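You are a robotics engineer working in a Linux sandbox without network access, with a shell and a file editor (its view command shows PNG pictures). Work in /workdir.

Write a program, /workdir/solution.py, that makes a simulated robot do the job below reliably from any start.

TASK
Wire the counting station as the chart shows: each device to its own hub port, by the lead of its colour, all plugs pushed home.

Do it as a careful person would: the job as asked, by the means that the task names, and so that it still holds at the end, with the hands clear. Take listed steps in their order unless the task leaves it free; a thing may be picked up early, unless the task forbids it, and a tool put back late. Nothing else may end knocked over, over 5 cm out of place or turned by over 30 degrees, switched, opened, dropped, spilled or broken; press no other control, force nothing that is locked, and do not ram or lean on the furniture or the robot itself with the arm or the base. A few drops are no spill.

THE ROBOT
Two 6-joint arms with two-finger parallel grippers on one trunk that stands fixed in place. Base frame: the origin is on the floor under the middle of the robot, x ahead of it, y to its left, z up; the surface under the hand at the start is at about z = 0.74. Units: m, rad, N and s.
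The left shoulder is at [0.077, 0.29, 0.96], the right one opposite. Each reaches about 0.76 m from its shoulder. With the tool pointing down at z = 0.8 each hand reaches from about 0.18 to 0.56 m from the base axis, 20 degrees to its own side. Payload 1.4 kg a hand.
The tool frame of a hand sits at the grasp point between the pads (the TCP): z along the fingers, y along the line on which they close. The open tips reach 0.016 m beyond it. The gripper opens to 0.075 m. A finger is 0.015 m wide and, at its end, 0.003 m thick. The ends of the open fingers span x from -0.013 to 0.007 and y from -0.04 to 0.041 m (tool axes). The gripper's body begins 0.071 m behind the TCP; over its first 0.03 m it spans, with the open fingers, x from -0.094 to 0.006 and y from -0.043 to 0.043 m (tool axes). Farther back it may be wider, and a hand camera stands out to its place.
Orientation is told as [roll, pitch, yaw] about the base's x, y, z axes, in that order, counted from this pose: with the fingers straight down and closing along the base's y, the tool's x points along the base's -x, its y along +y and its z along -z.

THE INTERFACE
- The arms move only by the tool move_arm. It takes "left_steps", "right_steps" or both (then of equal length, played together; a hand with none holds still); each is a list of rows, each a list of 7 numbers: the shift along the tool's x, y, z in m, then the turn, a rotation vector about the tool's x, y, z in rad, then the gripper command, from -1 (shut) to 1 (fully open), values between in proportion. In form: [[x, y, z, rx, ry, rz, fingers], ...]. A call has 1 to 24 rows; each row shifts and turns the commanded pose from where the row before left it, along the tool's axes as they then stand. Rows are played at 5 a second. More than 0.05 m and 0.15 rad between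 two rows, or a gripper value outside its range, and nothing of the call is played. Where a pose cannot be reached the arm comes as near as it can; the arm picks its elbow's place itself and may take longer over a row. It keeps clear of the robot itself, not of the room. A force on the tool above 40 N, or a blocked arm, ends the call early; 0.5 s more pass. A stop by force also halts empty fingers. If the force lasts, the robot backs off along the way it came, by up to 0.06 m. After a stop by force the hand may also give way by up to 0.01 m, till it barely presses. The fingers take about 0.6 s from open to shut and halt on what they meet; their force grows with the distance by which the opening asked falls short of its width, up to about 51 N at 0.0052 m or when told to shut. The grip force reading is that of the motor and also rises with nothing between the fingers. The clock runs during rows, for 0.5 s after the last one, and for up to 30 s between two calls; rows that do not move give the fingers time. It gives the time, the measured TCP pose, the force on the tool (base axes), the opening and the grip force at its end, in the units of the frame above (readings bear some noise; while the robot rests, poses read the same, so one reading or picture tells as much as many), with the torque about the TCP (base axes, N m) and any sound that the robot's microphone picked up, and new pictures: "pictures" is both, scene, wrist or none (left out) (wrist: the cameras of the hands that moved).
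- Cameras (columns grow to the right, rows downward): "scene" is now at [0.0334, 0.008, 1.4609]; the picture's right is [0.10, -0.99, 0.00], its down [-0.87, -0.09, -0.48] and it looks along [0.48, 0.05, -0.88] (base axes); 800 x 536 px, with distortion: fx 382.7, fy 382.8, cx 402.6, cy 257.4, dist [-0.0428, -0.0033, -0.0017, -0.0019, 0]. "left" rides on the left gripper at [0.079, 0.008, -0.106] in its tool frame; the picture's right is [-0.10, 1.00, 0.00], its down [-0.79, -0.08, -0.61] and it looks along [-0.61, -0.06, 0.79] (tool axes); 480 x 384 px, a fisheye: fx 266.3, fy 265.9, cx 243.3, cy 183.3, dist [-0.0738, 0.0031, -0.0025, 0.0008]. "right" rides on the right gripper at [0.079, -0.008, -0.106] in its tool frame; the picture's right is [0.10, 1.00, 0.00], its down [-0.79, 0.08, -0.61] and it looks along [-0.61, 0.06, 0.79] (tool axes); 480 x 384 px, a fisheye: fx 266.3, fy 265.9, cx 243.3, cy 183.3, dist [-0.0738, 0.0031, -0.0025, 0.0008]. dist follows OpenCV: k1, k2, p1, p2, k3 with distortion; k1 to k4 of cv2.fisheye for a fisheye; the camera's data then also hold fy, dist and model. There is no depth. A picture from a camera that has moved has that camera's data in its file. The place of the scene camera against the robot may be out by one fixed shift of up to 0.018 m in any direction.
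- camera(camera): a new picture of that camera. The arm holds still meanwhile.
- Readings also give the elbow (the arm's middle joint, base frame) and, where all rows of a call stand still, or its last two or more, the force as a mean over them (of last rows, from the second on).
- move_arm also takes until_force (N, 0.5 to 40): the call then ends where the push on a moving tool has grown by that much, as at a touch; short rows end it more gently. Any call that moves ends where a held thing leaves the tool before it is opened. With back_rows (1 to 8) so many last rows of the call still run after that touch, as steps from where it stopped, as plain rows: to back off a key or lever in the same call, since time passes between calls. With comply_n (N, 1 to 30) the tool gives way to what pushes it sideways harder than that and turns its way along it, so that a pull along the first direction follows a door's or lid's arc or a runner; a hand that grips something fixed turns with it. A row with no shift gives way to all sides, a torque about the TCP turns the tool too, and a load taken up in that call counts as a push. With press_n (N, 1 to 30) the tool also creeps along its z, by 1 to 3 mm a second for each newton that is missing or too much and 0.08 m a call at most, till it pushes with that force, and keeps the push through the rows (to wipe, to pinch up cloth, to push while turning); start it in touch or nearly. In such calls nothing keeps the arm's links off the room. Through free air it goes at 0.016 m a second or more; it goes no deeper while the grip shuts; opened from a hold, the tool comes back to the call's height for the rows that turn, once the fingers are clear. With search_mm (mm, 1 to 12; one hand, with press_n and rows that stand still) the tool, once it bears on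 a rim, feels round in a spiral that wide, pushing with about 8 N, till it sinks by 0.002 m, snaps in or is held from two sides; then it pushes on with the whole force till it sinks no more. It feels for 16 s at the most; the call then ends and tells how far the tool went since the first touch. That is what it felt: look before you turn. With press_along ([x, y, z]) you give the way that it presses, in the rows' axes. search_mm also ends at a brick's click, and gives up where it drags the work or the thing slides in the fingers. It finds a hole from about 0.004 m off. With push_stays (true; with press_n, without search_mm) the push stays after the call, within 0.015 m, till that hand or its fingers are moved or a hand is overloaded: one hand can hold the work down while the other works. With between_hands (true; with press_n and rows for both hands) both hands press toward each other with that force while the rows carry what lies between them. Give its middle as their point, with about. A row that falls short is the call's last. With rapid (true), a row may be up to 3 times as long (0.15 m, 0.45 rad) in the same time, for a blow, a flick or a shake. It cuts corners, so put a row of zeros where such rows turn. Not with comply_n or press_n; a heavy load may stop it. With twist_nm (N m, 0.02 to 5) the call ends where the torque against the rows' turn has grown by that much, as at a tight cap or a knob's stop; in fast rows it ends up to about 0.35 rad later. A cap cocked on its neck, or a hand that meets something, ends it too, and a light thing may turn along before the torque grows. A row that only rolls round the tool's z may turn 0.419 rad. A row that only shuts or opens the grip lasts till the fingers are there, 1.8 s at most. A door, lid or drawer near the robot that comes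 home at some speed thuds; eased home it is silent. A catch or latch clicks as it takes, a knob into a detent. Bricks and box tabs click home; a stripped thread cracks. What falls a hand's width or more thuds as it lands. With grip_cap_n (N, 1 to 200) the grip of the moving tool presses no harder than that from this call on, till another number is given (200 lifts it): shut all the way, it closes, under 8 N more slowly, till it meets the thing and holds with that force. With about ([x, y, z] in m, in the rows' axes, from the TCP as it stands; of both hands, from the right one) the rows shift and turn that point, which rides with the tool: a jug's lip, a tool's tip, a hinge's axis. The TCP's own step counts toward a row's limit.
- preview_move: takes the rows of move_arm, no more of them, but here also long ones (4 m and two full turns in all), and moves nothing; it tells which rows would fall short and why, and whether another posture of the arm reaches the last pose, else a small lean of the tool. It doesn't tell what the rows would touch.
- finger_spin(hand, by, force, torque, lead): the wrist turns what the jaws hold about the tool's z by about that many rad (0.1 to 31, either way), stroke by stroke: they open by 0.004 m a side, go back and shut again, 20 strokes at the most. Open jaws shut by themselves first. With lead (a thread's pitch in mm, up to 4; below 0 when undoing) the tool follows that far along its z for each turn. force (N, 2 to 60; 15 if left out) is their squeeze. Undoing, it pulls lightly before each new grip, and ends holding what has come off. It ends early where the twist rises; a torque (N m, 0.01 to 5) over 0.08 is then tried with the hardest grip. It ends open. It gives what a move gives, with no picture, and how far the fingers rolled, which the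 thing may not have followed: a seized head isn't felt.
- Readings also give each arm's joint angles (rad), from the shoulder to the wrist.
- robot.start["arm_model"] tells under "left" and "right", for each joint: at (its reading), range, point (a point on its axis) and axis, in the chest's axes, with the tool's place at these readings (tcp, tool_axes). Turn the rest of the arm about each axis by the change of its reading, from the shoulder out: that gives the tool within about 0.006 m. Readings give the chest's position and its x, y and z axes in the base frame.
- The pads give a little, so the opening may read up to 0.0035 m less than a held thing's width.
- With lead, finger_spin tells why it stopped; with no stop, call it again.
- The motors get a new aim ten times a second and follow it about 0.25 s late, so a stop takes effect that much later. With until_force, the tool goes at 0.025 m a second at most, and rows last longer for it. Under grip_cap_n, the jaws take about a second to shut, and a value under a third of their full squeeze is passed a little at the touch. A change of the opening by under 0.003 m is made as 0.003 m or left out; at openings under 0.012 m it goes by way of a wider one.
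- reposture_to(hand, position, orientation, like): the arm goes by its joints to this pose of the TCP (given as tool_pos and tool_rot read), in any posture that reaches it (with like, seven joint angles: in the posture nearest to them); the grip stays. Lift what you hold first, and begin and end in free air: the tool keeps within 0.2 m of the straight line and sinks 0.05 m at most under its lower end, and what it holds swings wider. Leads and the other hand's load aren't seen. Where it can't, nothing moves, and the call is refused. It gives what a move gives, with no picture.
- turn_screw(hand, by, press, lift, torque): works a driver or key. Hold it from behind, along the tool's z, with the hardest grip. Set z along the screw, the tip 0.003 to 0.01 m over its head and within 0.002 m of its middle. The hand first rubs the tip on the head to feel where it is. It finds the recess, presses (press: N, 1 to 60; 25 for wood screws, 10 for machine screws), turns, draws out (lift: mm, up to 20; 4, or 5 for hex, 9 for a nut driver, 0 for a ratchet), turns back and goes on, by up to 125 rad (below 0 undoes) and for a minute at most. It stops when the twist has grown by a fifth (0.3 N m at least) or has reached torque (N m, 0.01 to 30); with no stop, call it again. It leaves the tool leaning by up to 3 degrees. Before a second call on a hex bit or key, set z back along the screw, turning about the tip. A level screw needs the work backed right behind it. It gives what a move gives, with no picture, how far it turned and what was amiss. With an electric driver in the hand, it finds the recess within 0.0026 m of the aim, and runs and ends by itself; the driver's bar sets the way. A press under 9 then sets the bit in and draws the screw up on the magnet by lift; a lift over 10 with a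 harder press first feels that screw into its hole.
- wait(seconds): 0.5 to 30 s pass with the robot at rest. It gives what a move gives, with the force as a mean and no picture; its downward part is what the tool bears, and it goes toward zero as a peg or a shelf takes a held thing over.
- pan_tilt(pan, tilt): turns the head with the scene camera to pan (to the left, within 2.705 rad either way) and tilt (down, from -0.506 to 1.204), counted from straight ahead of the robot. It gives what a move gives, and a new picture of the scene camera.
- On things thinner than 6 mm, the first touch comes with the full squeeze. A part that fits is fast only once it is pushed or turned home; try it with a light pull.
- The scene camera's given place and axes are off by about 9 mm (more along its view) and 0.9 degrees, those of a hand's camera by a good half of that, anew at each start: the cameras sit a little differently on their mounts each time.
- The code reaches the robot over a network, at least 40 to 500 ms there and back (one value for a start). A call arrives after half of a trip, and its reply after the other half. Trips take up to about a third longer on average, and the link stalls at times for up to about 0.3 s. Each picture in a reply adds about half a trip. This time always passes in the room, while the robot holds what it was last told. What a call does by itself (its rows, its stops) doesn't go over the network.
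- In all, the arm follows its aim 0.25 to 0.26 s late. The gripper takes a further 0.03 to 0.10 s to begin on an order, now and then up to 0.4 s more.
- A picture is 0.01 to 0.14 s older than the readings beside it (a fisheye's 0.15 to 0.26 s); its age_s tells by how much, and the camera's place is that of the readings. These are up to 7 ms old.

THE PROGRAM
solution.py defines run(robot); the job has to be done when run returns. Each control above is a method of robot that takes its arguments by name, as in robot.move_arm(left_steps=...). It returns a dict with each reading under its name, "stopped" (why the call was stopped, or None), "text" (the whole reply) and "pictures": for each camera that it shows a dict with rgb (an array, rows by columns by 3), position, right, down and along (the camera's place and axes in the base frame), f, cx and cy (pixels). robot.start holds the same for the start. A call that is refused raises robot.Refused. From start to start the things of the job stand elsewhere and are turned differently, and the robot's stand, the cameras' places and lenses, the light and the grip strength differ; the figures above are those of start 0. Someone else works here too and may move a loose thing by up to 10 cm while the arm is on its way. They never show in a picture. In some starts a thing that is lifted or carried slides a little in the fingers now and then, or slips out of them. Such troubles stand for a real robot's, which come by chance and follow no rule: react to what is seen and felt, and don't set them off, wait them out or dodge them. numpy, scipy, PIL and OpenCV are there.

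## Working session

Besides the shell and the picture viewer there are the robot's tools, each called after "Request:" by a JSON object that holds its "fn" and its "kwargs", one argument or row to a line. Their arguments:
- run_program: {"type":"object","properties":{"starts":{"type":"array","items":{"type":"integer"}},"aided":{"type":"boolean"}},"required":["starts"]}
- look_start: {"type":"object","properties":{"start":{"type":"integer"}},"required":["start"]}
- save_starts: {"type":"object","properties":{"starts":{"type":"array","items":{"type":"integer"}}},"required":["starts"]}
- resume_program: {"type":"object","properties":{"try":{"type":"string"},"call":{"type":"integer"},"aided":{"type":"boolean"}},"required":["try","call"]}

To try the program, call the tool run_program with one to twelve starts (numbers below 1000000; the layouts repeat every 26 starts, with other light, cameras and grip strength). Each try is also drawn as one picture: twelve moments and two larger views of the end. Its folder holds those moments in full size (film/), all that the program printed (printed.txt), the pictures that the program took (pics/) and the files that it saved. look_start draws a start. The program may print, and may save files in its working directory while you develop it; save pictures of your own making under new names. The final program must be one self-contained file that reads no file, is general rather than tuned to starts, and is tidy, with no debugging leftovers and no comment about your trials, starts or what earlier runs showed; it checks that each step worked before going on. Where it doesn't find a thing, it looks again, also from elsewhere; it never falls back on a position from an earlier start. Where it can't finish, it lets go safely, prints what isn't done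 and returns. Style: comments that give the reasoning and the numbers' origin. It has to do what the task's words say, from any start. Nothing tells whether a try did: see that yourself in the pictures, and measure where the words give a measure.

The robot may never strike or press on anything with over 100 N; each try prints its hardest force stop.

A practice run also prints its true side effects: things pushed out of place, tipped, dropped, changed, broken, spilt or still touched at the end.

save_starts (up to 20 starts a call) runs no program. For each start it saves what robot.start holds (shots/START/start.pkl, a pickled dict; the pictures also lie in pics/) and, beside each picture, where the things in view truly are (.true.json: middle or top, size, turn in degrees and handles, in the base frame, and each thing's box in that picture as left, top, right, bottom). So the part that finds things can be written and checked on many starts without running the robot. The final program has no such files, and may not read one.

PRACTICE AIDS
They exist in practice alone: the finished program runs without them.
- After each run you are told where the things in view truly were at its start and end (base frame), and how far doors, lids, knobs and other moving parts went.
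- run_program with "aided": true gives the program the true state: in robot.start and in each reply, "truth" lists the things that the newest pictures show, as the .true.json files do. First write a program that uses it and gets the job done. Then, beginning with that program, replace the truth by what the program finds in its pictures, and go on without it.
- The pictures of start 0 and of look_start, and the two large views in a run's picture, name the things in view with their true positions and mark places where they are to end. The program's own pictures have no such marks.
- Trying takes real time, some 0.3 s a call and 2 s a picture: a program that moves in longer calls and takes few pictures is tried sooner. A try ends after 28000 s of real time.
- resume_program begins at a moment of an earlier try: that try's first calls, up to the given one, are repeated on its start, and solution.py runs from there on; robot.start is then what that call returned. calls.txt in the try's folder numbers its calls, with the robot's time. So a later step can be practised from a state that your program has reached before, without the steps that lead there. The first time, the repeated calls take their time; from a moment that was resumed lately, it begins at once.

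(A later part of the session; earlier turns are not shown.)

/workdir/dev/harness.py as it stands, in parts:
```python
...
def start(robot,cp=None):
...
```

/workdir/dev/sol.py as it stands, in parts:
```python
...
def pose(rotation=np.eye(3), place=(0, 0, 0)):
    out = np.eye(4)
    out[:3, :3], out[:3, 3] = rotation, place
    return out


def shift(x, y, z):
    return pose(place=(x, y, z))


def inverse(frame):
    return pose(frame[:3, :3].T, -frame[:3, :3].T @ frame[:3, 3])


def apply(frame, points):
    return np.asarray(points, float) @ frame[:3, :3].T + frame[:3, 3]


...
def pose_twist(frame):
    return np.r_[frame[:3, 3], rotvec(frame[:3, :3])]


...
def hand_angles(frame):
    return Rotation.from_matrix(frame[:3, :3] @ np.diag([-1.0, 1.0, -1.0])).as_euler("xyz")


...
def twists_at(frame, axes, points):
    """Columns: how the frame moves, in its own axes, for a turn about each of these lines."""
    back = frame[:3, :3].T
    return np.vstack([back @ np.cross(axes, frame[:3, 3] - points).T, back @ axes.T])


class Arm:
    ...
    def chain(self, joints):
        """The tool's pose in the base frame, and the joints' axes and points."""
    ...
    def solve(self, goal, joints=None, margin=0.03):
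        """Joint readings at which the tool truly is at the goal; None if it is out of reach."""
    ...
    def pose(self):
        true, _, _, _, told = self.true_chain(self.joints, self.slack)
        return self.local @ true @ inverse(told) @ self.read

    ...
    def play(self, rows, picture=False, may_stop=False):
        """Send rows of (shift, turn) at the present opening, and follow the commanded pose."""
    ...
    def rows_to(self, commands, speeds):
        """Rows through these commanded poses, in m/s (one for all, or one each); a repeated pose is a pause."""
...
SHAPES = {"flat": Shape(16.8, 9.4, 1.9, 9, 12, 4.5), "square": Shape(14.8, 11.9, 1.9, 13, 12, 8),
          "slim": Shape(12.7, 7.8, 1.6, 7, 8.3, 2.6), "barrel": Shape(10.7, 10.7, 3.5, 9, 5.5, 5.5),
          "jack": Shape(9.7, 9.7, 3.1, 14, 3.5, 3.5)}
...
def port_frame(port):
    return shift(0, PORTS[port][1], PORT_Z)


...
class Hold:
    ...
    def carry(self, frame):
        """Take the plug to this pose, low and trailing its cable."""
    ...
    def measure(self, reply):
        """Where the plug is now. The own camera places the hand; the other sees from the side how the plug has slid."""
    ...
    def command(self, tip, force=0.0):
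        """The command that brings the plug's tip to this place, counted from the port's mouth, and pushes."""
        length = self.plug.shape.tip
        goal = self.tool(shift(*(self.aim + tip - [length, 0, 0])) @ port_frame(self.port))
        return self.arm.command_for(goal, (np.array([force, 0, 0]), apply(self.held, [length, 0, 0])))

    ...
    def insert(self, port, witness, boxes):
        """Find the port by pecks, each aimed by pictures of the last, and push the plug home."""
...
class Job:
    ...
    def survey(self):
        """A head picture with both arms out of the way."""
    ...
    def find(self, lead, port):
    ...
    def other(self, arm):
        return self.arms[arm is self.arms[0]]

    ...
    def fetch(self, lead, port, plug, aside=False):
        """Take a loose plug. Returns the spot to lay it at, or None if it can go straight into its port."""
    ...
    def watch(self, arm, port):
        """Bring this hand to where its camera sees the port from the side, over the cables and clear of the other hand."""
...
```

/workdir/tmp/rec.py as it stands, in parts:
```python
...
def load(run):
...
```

View /workdir/tmp/b.png

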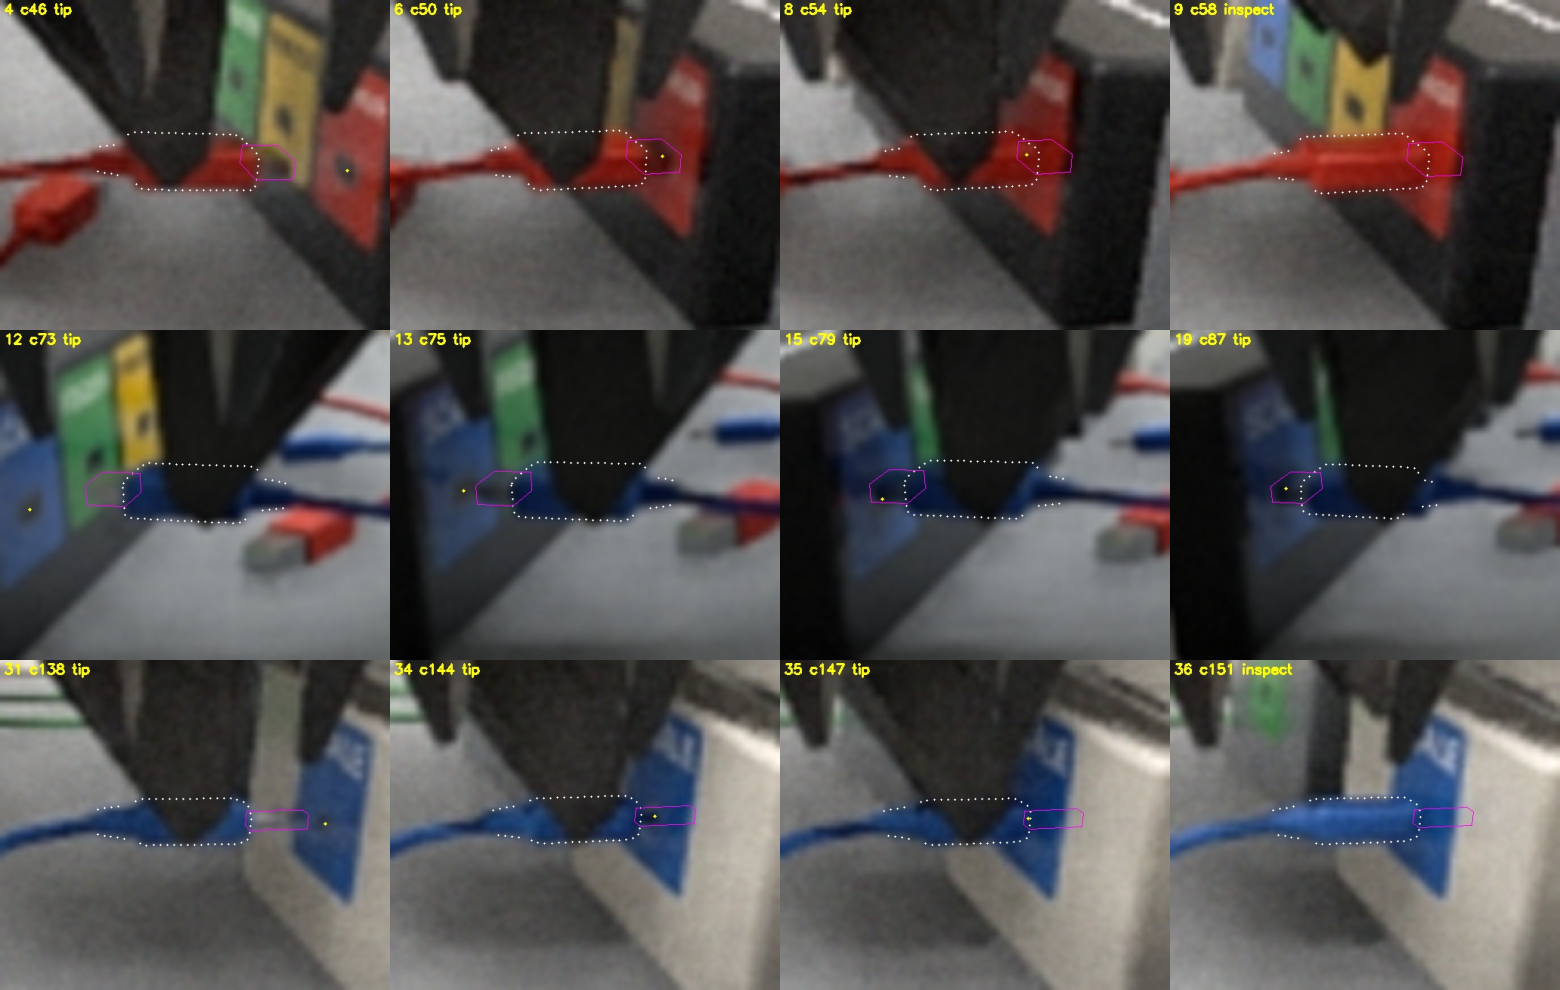

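```bash
cd /workdir; cat > tmp/lag4.py <<'E'
import sys,pickle,glob;sys.path.insert(0,'/workdir/dev')
from sol import *
np.set_printoptions(linewidth=200,suppress=True)
d=glob.glob('/workdir/runs/%s*'%sys.argv[1])[0]
job,_=pickle.load(open(sorted(glob.glob(d+'/cp_*.pkl'))[0],'rb'));R=pickle.load(open(d+'/rec.pkl','rb'))
A={a.side:a for a in job.arms}
def ik(a,goal,q):
    for _ in range(10):
        t,ax,pt=a.chain(q);q=q+np.linalg.solve(twists_at(t,ax,pt),pose_twist(inverse(t)@goal))
    return q
for lo,hi in [tuple(map(int,x.split('-'))) for x in sys.argv[2].split(',')]:
  prev=None
  for i,r in enumerate(R[:-1]):
    if lo<=r['call']<=hi and 'plug' in R[i+1] and 'plug' not in r:
        a=A[r['side']];qc=ik(a,r['command'],r['joints']);q=ik(a,r['read'],r['joints'])
        c,k,f=R[i+1]['plug'];tip=apply(inverse(port_frame(R[i+1]['port']))@f,[SHAPES[k].tip,0,0])
        print(r['call'],r['side'][0],'lag',((q-qc)*1000).round(0),'dcmd',None if prev is None else ((qc-prev)*1000).round(0),'tip',(tip*1000).round(1),'' if prev is not None else q.round(2));prev=qc
  print()
E
python3 tmp/lag4.py 017 44-54,70-88,106-117,134-147,164-180,260-273
```

```text
45 l lag [ -2. -10.   7.  -1.  -7.  -3.] dcmd None tip [-16.   -0.2   2.8] [0.9  0.78 1.62 0.28 2.11 0.78]
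47 l lag [  6. -10.  17.  -3.   5.   4.] dcmd [ -8.  15.  -0. -49.  23. -23.] tip [-10.9  -0.9   0.5] 
49 l lag [ 28.   7.  18.  90. -59.   6.] dcmd [-50.  11. -60. -66.  47. -13.] tip [ 2.3  0.4 -0.1] 
51 l lag [ 13.   5.  10.  39. -31.   1.] dcmd [ 13.   1.  11.  45. -31.   5.] tip [ 3.9  0.7 -0.2] 
53 l lag [  7.   8.   9.  24. -30.   5.] dcmd [-1.  2. -3. -0.  0. -3.] tip [ 9.4  0.7 -1. ] 

72 r lag [-3. -5. -3.  2. -3. -1.] dcmd None tip [-17.5   0.9   6. ] [0.94 0.81 1.55 0.29 2.08 0.8 ]
74 r lag [ 3. -2. -3.  7.  4.  7.] dcmd [-31.  39. -75.  43. -28. -14.] tip [-7.   2.6  1.8] 
76 r lag [ 28.   8.  24.  92. -68.   2.] dcmd [-50.   5. -37. -89.  61. -20.] tip [-0.1 -3.6 -4. ] 
78 r lag [ 33.   1.  16. 105. -69.   1.] dcmd [ -1.   2. -17.  16.   4.   5.] tip [0.1 0.1 3.4] 
80 r lag [ 30.   7.  21. 104. -74.   3.] dcmd [ -3.   9. -15.  14.  -9.   3.] tip [ 0.1 -2.1 -3.3] 
82 r lag [ 32.   0.  23.  99. -74.  -0.] dcmd [ 5. -6.  8. -9. 12. -1.] tip [0.8 0.3 3. ] 
84 r lag [ 30.   4.  18. 108. -71.   2.] dcmd [ -5.  11. -24.  28. -18.   2.] tip [-0.3 -1.6 -0.9] 
86 r lag [ 33.   2.  18. 105. -74.  -4.] dcmd [  3.  -1.   8. -16.  12.  -0.] tip [0.2 1.8 1. ] 

108 l lag [  1. -10.  -4.  12.  -1.   4.] dcmd None tip [-16.9  -0.9   3.9] [ 0.65  0.51  2.1  -0.    1.96  0.57]
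110 l lag [ 3. -5.  9. -9.  2.  3.] dcmd [-16.  26. -37.  -2.  -4. -15.] tip [-5.4 -0.9  1.1] 
112 l lag [ 19.   7.  30. 106. -47.   4.] dcmd [ -32.    9.  -57. -104.   39.  -14.] tip [ 2.5  0.2 -0.6] 
114 l lag [  6.   9.   8.  59. -25.   1.] dcmd [ 11.   1.  23.  42. -19.   7.] tip [ 4.6  0.6 -0.1] 
116 l lag [  4.   9.  15.  32. -22.   4.] dcmd [ -7.   8. -24.  33. -13.  -2.] tip [ 9.2  0.9 -0.8] 

135 l lag [ 5. -9. -4. 10.  2.  1.] dcmd None tip [-17.7  -1.5   2.6] [ 0.36  0.36  2.39 -0.21  1.79  0.32]
137 l lag [ 6. -7.  3.  2.  3.  7.] dcmd [-10.  29. -32. -22.  -2. -16.] tip [-6.3 -2.1  1.9] 
139 l lag [ 10.   8.  36. 117. -26.   3.] dcmd [ -21.   13.  -54. -144.   20.  -11.] tip [3.2 0.6 0.1] 
141 l lag [  3.  12.  13.  47. -13.  -0.] dcmd [  2.   6.   7.  76. -17.   3.] tip [ 8.2  0.5 -0.3] 
143 l lag [  1.   5.  22.  45. -26.   1.] dcmd [ -4.   9. -14.   3.  -2.  -4.] tip [ 9.9  0.5 -0.1] 
146 l lag [ -5.   9.  17.  38. -31.   0.] dcmd [ 0.  4. -7.  4. -1. -3.] tip [14.   0.7 -0.5] 

165 r lag [ 4. -7. -7.  3. -5.  2.] dcmd None tip [-13.2   3.    4.6] [ 0.47  0.36  2.37 -0.24  1.82  0.39]
167 r lag [ 6. -2. -2.  1.  3.  9.] dcmd [ -7.  28. -10. -50.   4. -13.] tip [-4.6  2.8  0.8] 
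169 r lag [ 11.   7.  32. 115. -43.   3.] dcmd [ -25.    7.  -38. -153.   34.  -22.] tip [ 3.  -0.2 -0.5] 
171 r lag [  3.  12.  14.  41. -28.  -1.] dcmd [  7.   2.  20.  54. -13.   2.] tip [ 6.3 -0.  -0.5] 
173 r lag [  3.   9.  20.  41. -31.  -2.] dcmd [-2.  6. -6. -4. -1. -5.] tip [ 7.2  0.  -0.3] 
176 r lag [  1.   4.  15.  49. -33.   0.] dcmd [-2.  3. -8. 10. -3.  0.] tip [ 9.3  0.1 -1.1] 
179 r lag [0. 0. 0. 0. 0. 0.] dcmd [  5.  10.  51. -49. -14.  -6.] tip [12.5  0.1 -0.3] 

262 l lag [-1. -3. -9. 14. -1.  1.] dcmd None tip [-19.1  -1.    3. ] [0.75 0.6  1.97 0.06 2.02 0.65]
264 l lag [ 5. -3.  8. -2.  3.  6.] dcmd [-16.  29. -21. -45.  11. -34.] tip [-8.3 -2.1 -0.2] 
266 l lag [ 23.  13.  24. 108. -54.   8.] dcmd [-42.   3. -50. -94.  40. -18.] tip [-0.1  1.4 -3.1] 
268 l lag [ 23.  13.  24. 103. -55.   4.] dcmd [ 2. -4.  0. -4.  5.  4.] tip [1.8 0.3 0.2] 
270 l lag [  8.  13.   8.  45. -28.  -2.] dcmd [ 14.   2.  20.  47. -23.   5.] tip [3.3 0.5 0.1] 
272 l lag [  2.  16.   9.  27. -33.   1.] dcmd [-2.  2. -5.  3. -1. -5.] tip [ 3.9  0.8 10.6] 
```

```bash
cd /workdir; cat > tmp/lag5.py <<'E'
import sys,pickle,glob;sys.path.insert(0,'/workdir/dev')
from sol import *
np.set_printoptions(linewidth=200,suppress=True)
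d=glob.glob('/workdir/runs/%s*'%sys.argv[1])[0]
R=pickle.load(open(d+'/rec.pkl','rb'))
for lo,hi in [tuple(map(int,x.split('-'))) for x in sys.argv[2].split(',')]:
  o=None
  for i,r in enumerate(R[:-1]):
    if lo<=r['call']<=hi and 'plug' in R[i+1] and 'plug' not in r:
        c,k,f=R[i+1]['plug'];tip=apply(f,[SHAPES[k].tip,0,0])
        inh=apply(inverse(r['tool']),tip)
        if o is None: h0=inh;o=apply(r['read'],h0)-tip+port_frame(R[i+1]['port'])[:3,3]
        p=lambda v:(v*1000).round(1)
        print(r['call'],'cmd',p(apply(r['command'],h0)-o),'read',p(apply(r['read'],h0)-o),'tool',p(apply(r['tool'],h0)-port_frame(R[i+1]['port'])[:3,3]),'tip',p(tip-port_frame(R[i+1]['port'])[:3,3]),'cmd ang',np.degrees(hand_angles(r['command'])).round(1),r['marks'])
  print()
E
python3 tmp/lag5.py 017 70-88,260-273; sed -n '74,80p' runs/017_start3/calls.txt | cut -c1-1500
```

```text
72 cmd [-19.    0.4   3.1] read [-17.5   0.9   6. ] tool [-17.5   0.9   6. ] tip [-17.5   0.9   6. ] cmd ang [  3.1 -39.9  -1. ] 299
74 cmd [-4.8 -0.1  0.4] read [-5.4  0.5  2.1] tool [-7.5  2.6  1.9] tip [-7.   2.6  1.8] cmd ang [  3.1 -38.5  -1.3] 272
76 cmd [41.1 -5.8 24.4] read [ 3.8 -7.1 -3. ] tool [-0.8 -3.6 -4. ] tip [-0.1 -3.6 -4. ] cmd ang [  7.4 -45.   -8.1] 246
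78 cmd [43.1 -5.4 27.5] read [ 4.2 -3.5  4.6] tool [-0.4  0.1  2.9] tip [0.1 0.1 3.4] cmd ang [  7.4 -45.1  -8.5] 258
80 cmd [43.9 -5.  25.6] read [ 4.  -5.9 -1.7] tool [-0.7 -2.1 -3. ] tip [ 0.1 -2.1 -3.3] cmd ang [  7.4 -44.5  -8.5] 248
82 cmd [43.2 -4.6 27.8] read [ 3.9 -3.5  3.4] tool [-0.6  0.3  2.5] tip [0.8 0.3 3. ] cmd ang [  7.3 -45.2  -8.5] 263
84 cmd [43.2 -4.2 24.9] read [ 3.9 -5.2  0.1] tool [-0.7 -1.6 -1.2] tip [-0.3 -1.6 -0.9] cmd ang [  7.  -44.   -8.1] 254
86 cmd [44.  -3.7 25.8] read [ 4.  -2.1  1.9] tool [-0.8  1.8  0.7] tip [0.2 1.8 1. ] cmd ang [  7.2 -44.8  -8.4] 261

262 cmd [-19.9  -0.4   0.8] read [-19.1  -1.    3. ] tool [-19.1  -1.    3. ] tip [-19.1  -1.    3. ] cmd ang [  0.4 -38.5   1. ] 251
264 cmd [-4.9 -0.6 -0.1] read [-7.5 -0.7 -0.6] tool [-9.  -2.1 -0.1] tip [-8.3 -2.1 -0.2] cmd ang [  0.6 -40.4   0.6] 233
266 cmd [39.  -1.7 28.8] read [ 1.9  2.2 -2.4] tool [-0.7  1.4 -2.5] tip [-0.1  1.4 -3.1] cmd ang [ -4.5 -47.5   7.1] 224
268 cmd [40.  -2.5 31.6] read [3.8 0.7 0.5] tool [1.2 0.3 0.6] tip [1.8 0.3 0.2] cmd ang [ -5.  -47.9   7.7] 231
270 cmd [21.1 -1.2 16.2] read [4.9 1.2 0.3] tool [2.8 0.5 0.5] tip [3.3 0.5 0.1] cmd ang [ -2.2 -44.4   4.3] 231
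272 cmd [22.2 -0.9 16.3] read [9.5 0.9 0.6] tool [8.  0.7 0.6] tip [ 3.9  0.8 10.6] cmd ang [ -2.  -44.4   4.1] 231

74 149.5 s move_arm
75 150.0 s camera
76 153.9 s move_arm
77 154.3 s camera
78 158.7 s move_arm
79 159.2 s camera
80 163.7 s move_arm
```

```bash
cd /workdir; cp solution.py tmp/stub.py; cat > solution.py <<'E'
import sys; sys.path.insert(0,'/workdir/dev')
from harness import *
def ik(a,goal,q):
    for _ in range(10):
        t,ax,pt=a.chain(q);q=q+np.linalg.solve(twists_at(t,ax,pt),pose_twist(inverse(t)@goal))
    return q
def run(robot):
    job=start(robot,'/workdir/runs/017_start3/cp_063.pkl');job.survey()
    lead=[l for l in job.leads if l.colour=='blue'][0];port=2
    job.fetch(lead,port,job.find(lead,port));h=job.hold;a=h.arm
    h.carry(shift(-0.027,0,0.008)@port_frame(port))
    h.port,h.witness=port,job.watch(job.other(a),port);h.measure(None)
    def go(cs,sp,tag):
        r=a.play(a.rows_to(cs,sp)+[np.zeros(6)],may_stop=True)
        tip=apply(inverse(port_frame(port))@a.pose@h.held,[0.009,0,0])
        print(tag,(tip*1000).round(1),'lag',((ik(a,a.read,a.joints)-ik(a,a.command,a.joints))*1000).round(0),'F',G['F'].round(1),'slack %.1f'%a.slack)
    Z=0.009
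    for x in (-30,-26,-22,-18,-14,-10,-6,-10,-14,-18,-22,-26,-30): go([h.command([x/1000,0,Z])],0.02,'step %d'%x)
    for z in (3,6,9,12,9,6,3,0,-3): go([h.command([-0.03,0,Z+z/1000])],0.02,'z %d'%z)
    for name,back,v in (('A',-0.012,0.09),('B',-0.025,0.09),('D',-0.025,0.04)):
        for dz in (0,0,0,0.002,-0.002,0.002,0):
            b,n,t,p=(h.command([x,0,Z+dz],f) for x,f in ((back,0),(-0.003,0),(0.004,1),(0.004,6)))
            go([b,b,n,t,p],[v,v,0.02,0.015,0.05],'%s dz %2.0f'%(name,dz*1000))
    for dz in (0,0,0,0.002,-0.002,0.002,0):
        b,n,t,p=(h.command([x,0,Z+dz],f) for x,f in ((-0.025,0),(-0.003,0),(0.006,0),(0.006,6)))
        go([b,b,n],[0.09,0.09,0.02],'C dz %2.0f'%(dz*1000));go([t],0.015,'   touch');go([p],0.05,'   press')
E

```

```text
(no output)
```

Request:
{"fn": "resume_program", "kwargs": {
  "try": "017_start3",
  "call": 63
}}

```text
start 3: the program ran to its end; ended at 333 s after 82 calls; force stops 0; side effects: count blue lead a is still touched; picture: runs/018_start3/film.png
truly, at the start (base frame, m): green lead middle [0.515, 0.461, 0.742]; green flat plug middle [0.387, 0.405, 0.745], turned 104.0 degrees; green barrel plug middle [0.376, 0.452, 0.745], turned 104.0 degrees; blue lead middle [0.372, -0.198, 0.742]; blue flat plug middle [0.365, -0.103, 0.745], turned -10.0 degrees; blue jack plug middle [0.413, -0.11, 0.745], turned -10.0 degrees; red lead middle [0.398, 0.213, 0.742]; red flat plug middle [0.415, 0.123, 0.745], turned 176.0 degrees; red square plug middle [0.367, 0.125, 0.746], turned 176.0 degrees; yellow lead middle [0.55, -0.385, 0.742]; yellow flat plug middle [0.436, -0.454, 0.745], turned 111.0 degrees; yellow slim plug middle [0.42, -0.409, 0.744], turned 111.0 degrees; blank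 block middle [0.378, -0.591, 0.75], turned -13.0 degrees; figure five block middle [0.436, -0.591, 0.752], turned -84.0 degrees; letter f block middle [0.376, -0.649, 0.752], turned -78.0 degrees; letter r block middle [0.439, -0.644, 0.752], turned -76.0 degrees
truly, at the end (base frame, m): green lead middle [0.515, 0.461, 0.742]; green flat plug middle [0.387, 0.405, 0.745], turned 104.0 degrees; green barrel plug middle [0.376, 0.452, 0.745], turned 104.0 degrees; blue lead middle [0.345, 0.004, 0.763]; blue flat plug middle [0.437, 0.069, 0.786], turned -90.0 degrees; blue jack plug middle [0.421, -0.092, 0.747], turned -120.0 degrees; red lead middle [0.36, -0.062, 0.75]; red flat plug middle [0.446, -0.056, 0.775], turned -90.0 degrees; red square plug middle [0.41, 0.003, 0.746], turned -24.0 degrees; yellow lead middle [0.55, -0.385, 0.742]; yellow flat plug middle [0.436, -0.454, 0.745], turned 111.0 degrees; yellow slim plug middle [0.42, -0.409, 0.744], turned 111.0 degrees; wiring chart middle [0.742, 0.1, 0.873], turned -84.0 degrees
9.  -1.] F [-6.7 -0.7  0.3] slack -1.0
D dz  0 [ 1.7 -6.5 10.3] lag [ 25.  -8.  38.  91. -66.  -4.] F [-7.4 -1.2  0.1] slack -1.0
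D dz  0 [ 1.7 -6.2 10.7] lag [ 25. -11.  43.  84. -67.  -2.] F [-7.6 -0.4  0.1] slack -1.0
D dz  2 [ 1.7 -6.7 12.9] lag [ 24. -15.  51.  76. -67.  -2.] F [-6.6  0.1 -0.8] slack -1.0
D dz -2 [ 1.8 -7.   9. ] lag [ 24. -11.  39.  92. -68.  -3.] F [-7.1 -0.8  0.7] slack -1.0
D dz  2 [ 1.8 -6.8 12.5] lag [ 23. -14.  50.  78. -71.  -2.] F [-6.5 -0.5  0.6] slack -1.0
D dz  0 [ 1.6 -7.1 10.2] lag [ 23. -15.  54.  73. -71.  -6.] F [-6.1  0.1 -0.1] slack -1.0
C dz  0 [-5.3 -9.8  9.7] lag [ -4. -27.  46. -13.  -2.   1.] F [-0.4 -0.3 -0.2] slack 1.0
   touch [-0.4 -6.   8. ] lag [  1. -20.  34.   2.  -4.   5.] F [-2.  -1.8  1.3] slack -1.0
   press [ 1.7 -7.3  8.7] lag [ 25. -13.  53.  81. -70.  -1.] F [-6.9 -0.2  0.8] slack -1.0
C dz  0 [-5. -8. 11.] lag [ -2. -26.  37.  -7.  -3.   5.] F [-1.8  0.1 -0.6] slack 1.0
   touch [-0.5 -6.  10.2] lag [  1. -27.  39.   1.  -5.   7.] F [-0.9 -0.2 -0.3] slack -1.0
   press [ 1.5 -7.4 10.5] lag [ 26. -17.  52.  86. -70.   0.] F [-7.3 -0.5  0.5] slack -1.0
C dz  0 [-4.9 -8.6 10.9] lag [ -3. -27.  41. -10.  -1.   1.] F [ 0.4 -0.7  0.1] slack 1.0
   touch [-0.4 -6.   8.8] lag [  2. -22.  36.   1.  -2.   4.] F [-1.   0.4 -0.3] slack -1.0
   press [ 1.6 -7.3  9.1] lag [ 24. -15.  54.  81. -74.  -3.] F [-6.6  0.8  0.6] slack -1.0
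C dz  2 [-5.2 -7.6 12.7] lag [ -2. -25.  36.  -7.  -5.  -1.] F [-1.1 -1.1 -1.1] slack 1.0
   touch [-0.5 -6.  11.4] lag [ -0. -27.  42.  -5. -10.  -2.] F [-1.4 -0.4  0. ] slack -1.0
   press [ 1.6 -7.1 12. ] lag [ 24. -18.  56.  79. -76.  -1.] F [-5.7  0.2  0.4] slack -1.0
C dz -2 [-5.7 -8.4  7.4] lag [ -3. -23.  37.  -4.  -6.   4.] F [ 0.4 -0.2 -0.2] slack 1.0
   touch [-0.6 -5.6  7. ] lag [  0. -22.  32.   7.  -9.   4.] F [-1.5 -0.3  0.4] slack -1.0
   press [ 1.6 -6.8  7.4] lag [ 25. -14.  52.  83. -74.  -0.] F [-8.7 -0.9  1. ] slack -1.0
C dz  2 [-5.7 -7.6 12.7] lag [ -1. -24.  34.  -1.  -2.   5.] F [-1.2 -0.6  0.7] slack 1.0
   touch [-0.4 -6.6 11.4] lag [  1. -24.  35.   6.  -3.   6.] F [-0.7  0.2  0.1] slack -1.0
   press [ 1.6 -7.7 11.9] lag [ 26. -16.  53.  85. -69.   1.] F [-7.9 -0.4 -0.1] slack -1.0
C dz  0 [-5.6 -9.1 10.3] lag [ -5. -27.  40.  -4.  -8.   2.] F [-1.3  0.6 -1.5] slack 1.0
   touch [-0.6 -6.8  8.8] lag [ -1. -26.  42.  -2.  -9.   3.] F [-1.  -0.6  0. ] slack -1.0
   press [ 1.5 -8.1 10. ] lag [ 24. -19.  57.  82. -73.   0.] F [-5.8  0.  -0.4] slack -1.0
```

```bash
cd /workdir; ls; wc -l dev/*.py; cat dev/build.sh; cat tmp/stub.py; ls runs | tail -8
```

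```text
dev
dev_v1
dev_v2
pics
runs
shots
solution.py
start0
tmp
   102 dev/harness.py
    74 dev/lib0.py
   312 dev/p1_base.py
   359 dev/p2_arm.py
   236 dev/p3_plug.py
   235 dev/p4_hold.py
   337 dev/p5_job.py
  1479 dev/sol.py
  3134 total
#!/bin/bash
cd /workdir/dev; cat p[0-9]_*.py > sol.py
import sys; sys.path.insert(0,'/workdir/dev')
from harness import *
def run(robot):
    try:
        job=start(robot)
        job.work()
    finally:
        finish()
011_start3
012_start3
013_start3
014_start3
015_start3
016_start3
017_start3
018_start3
```

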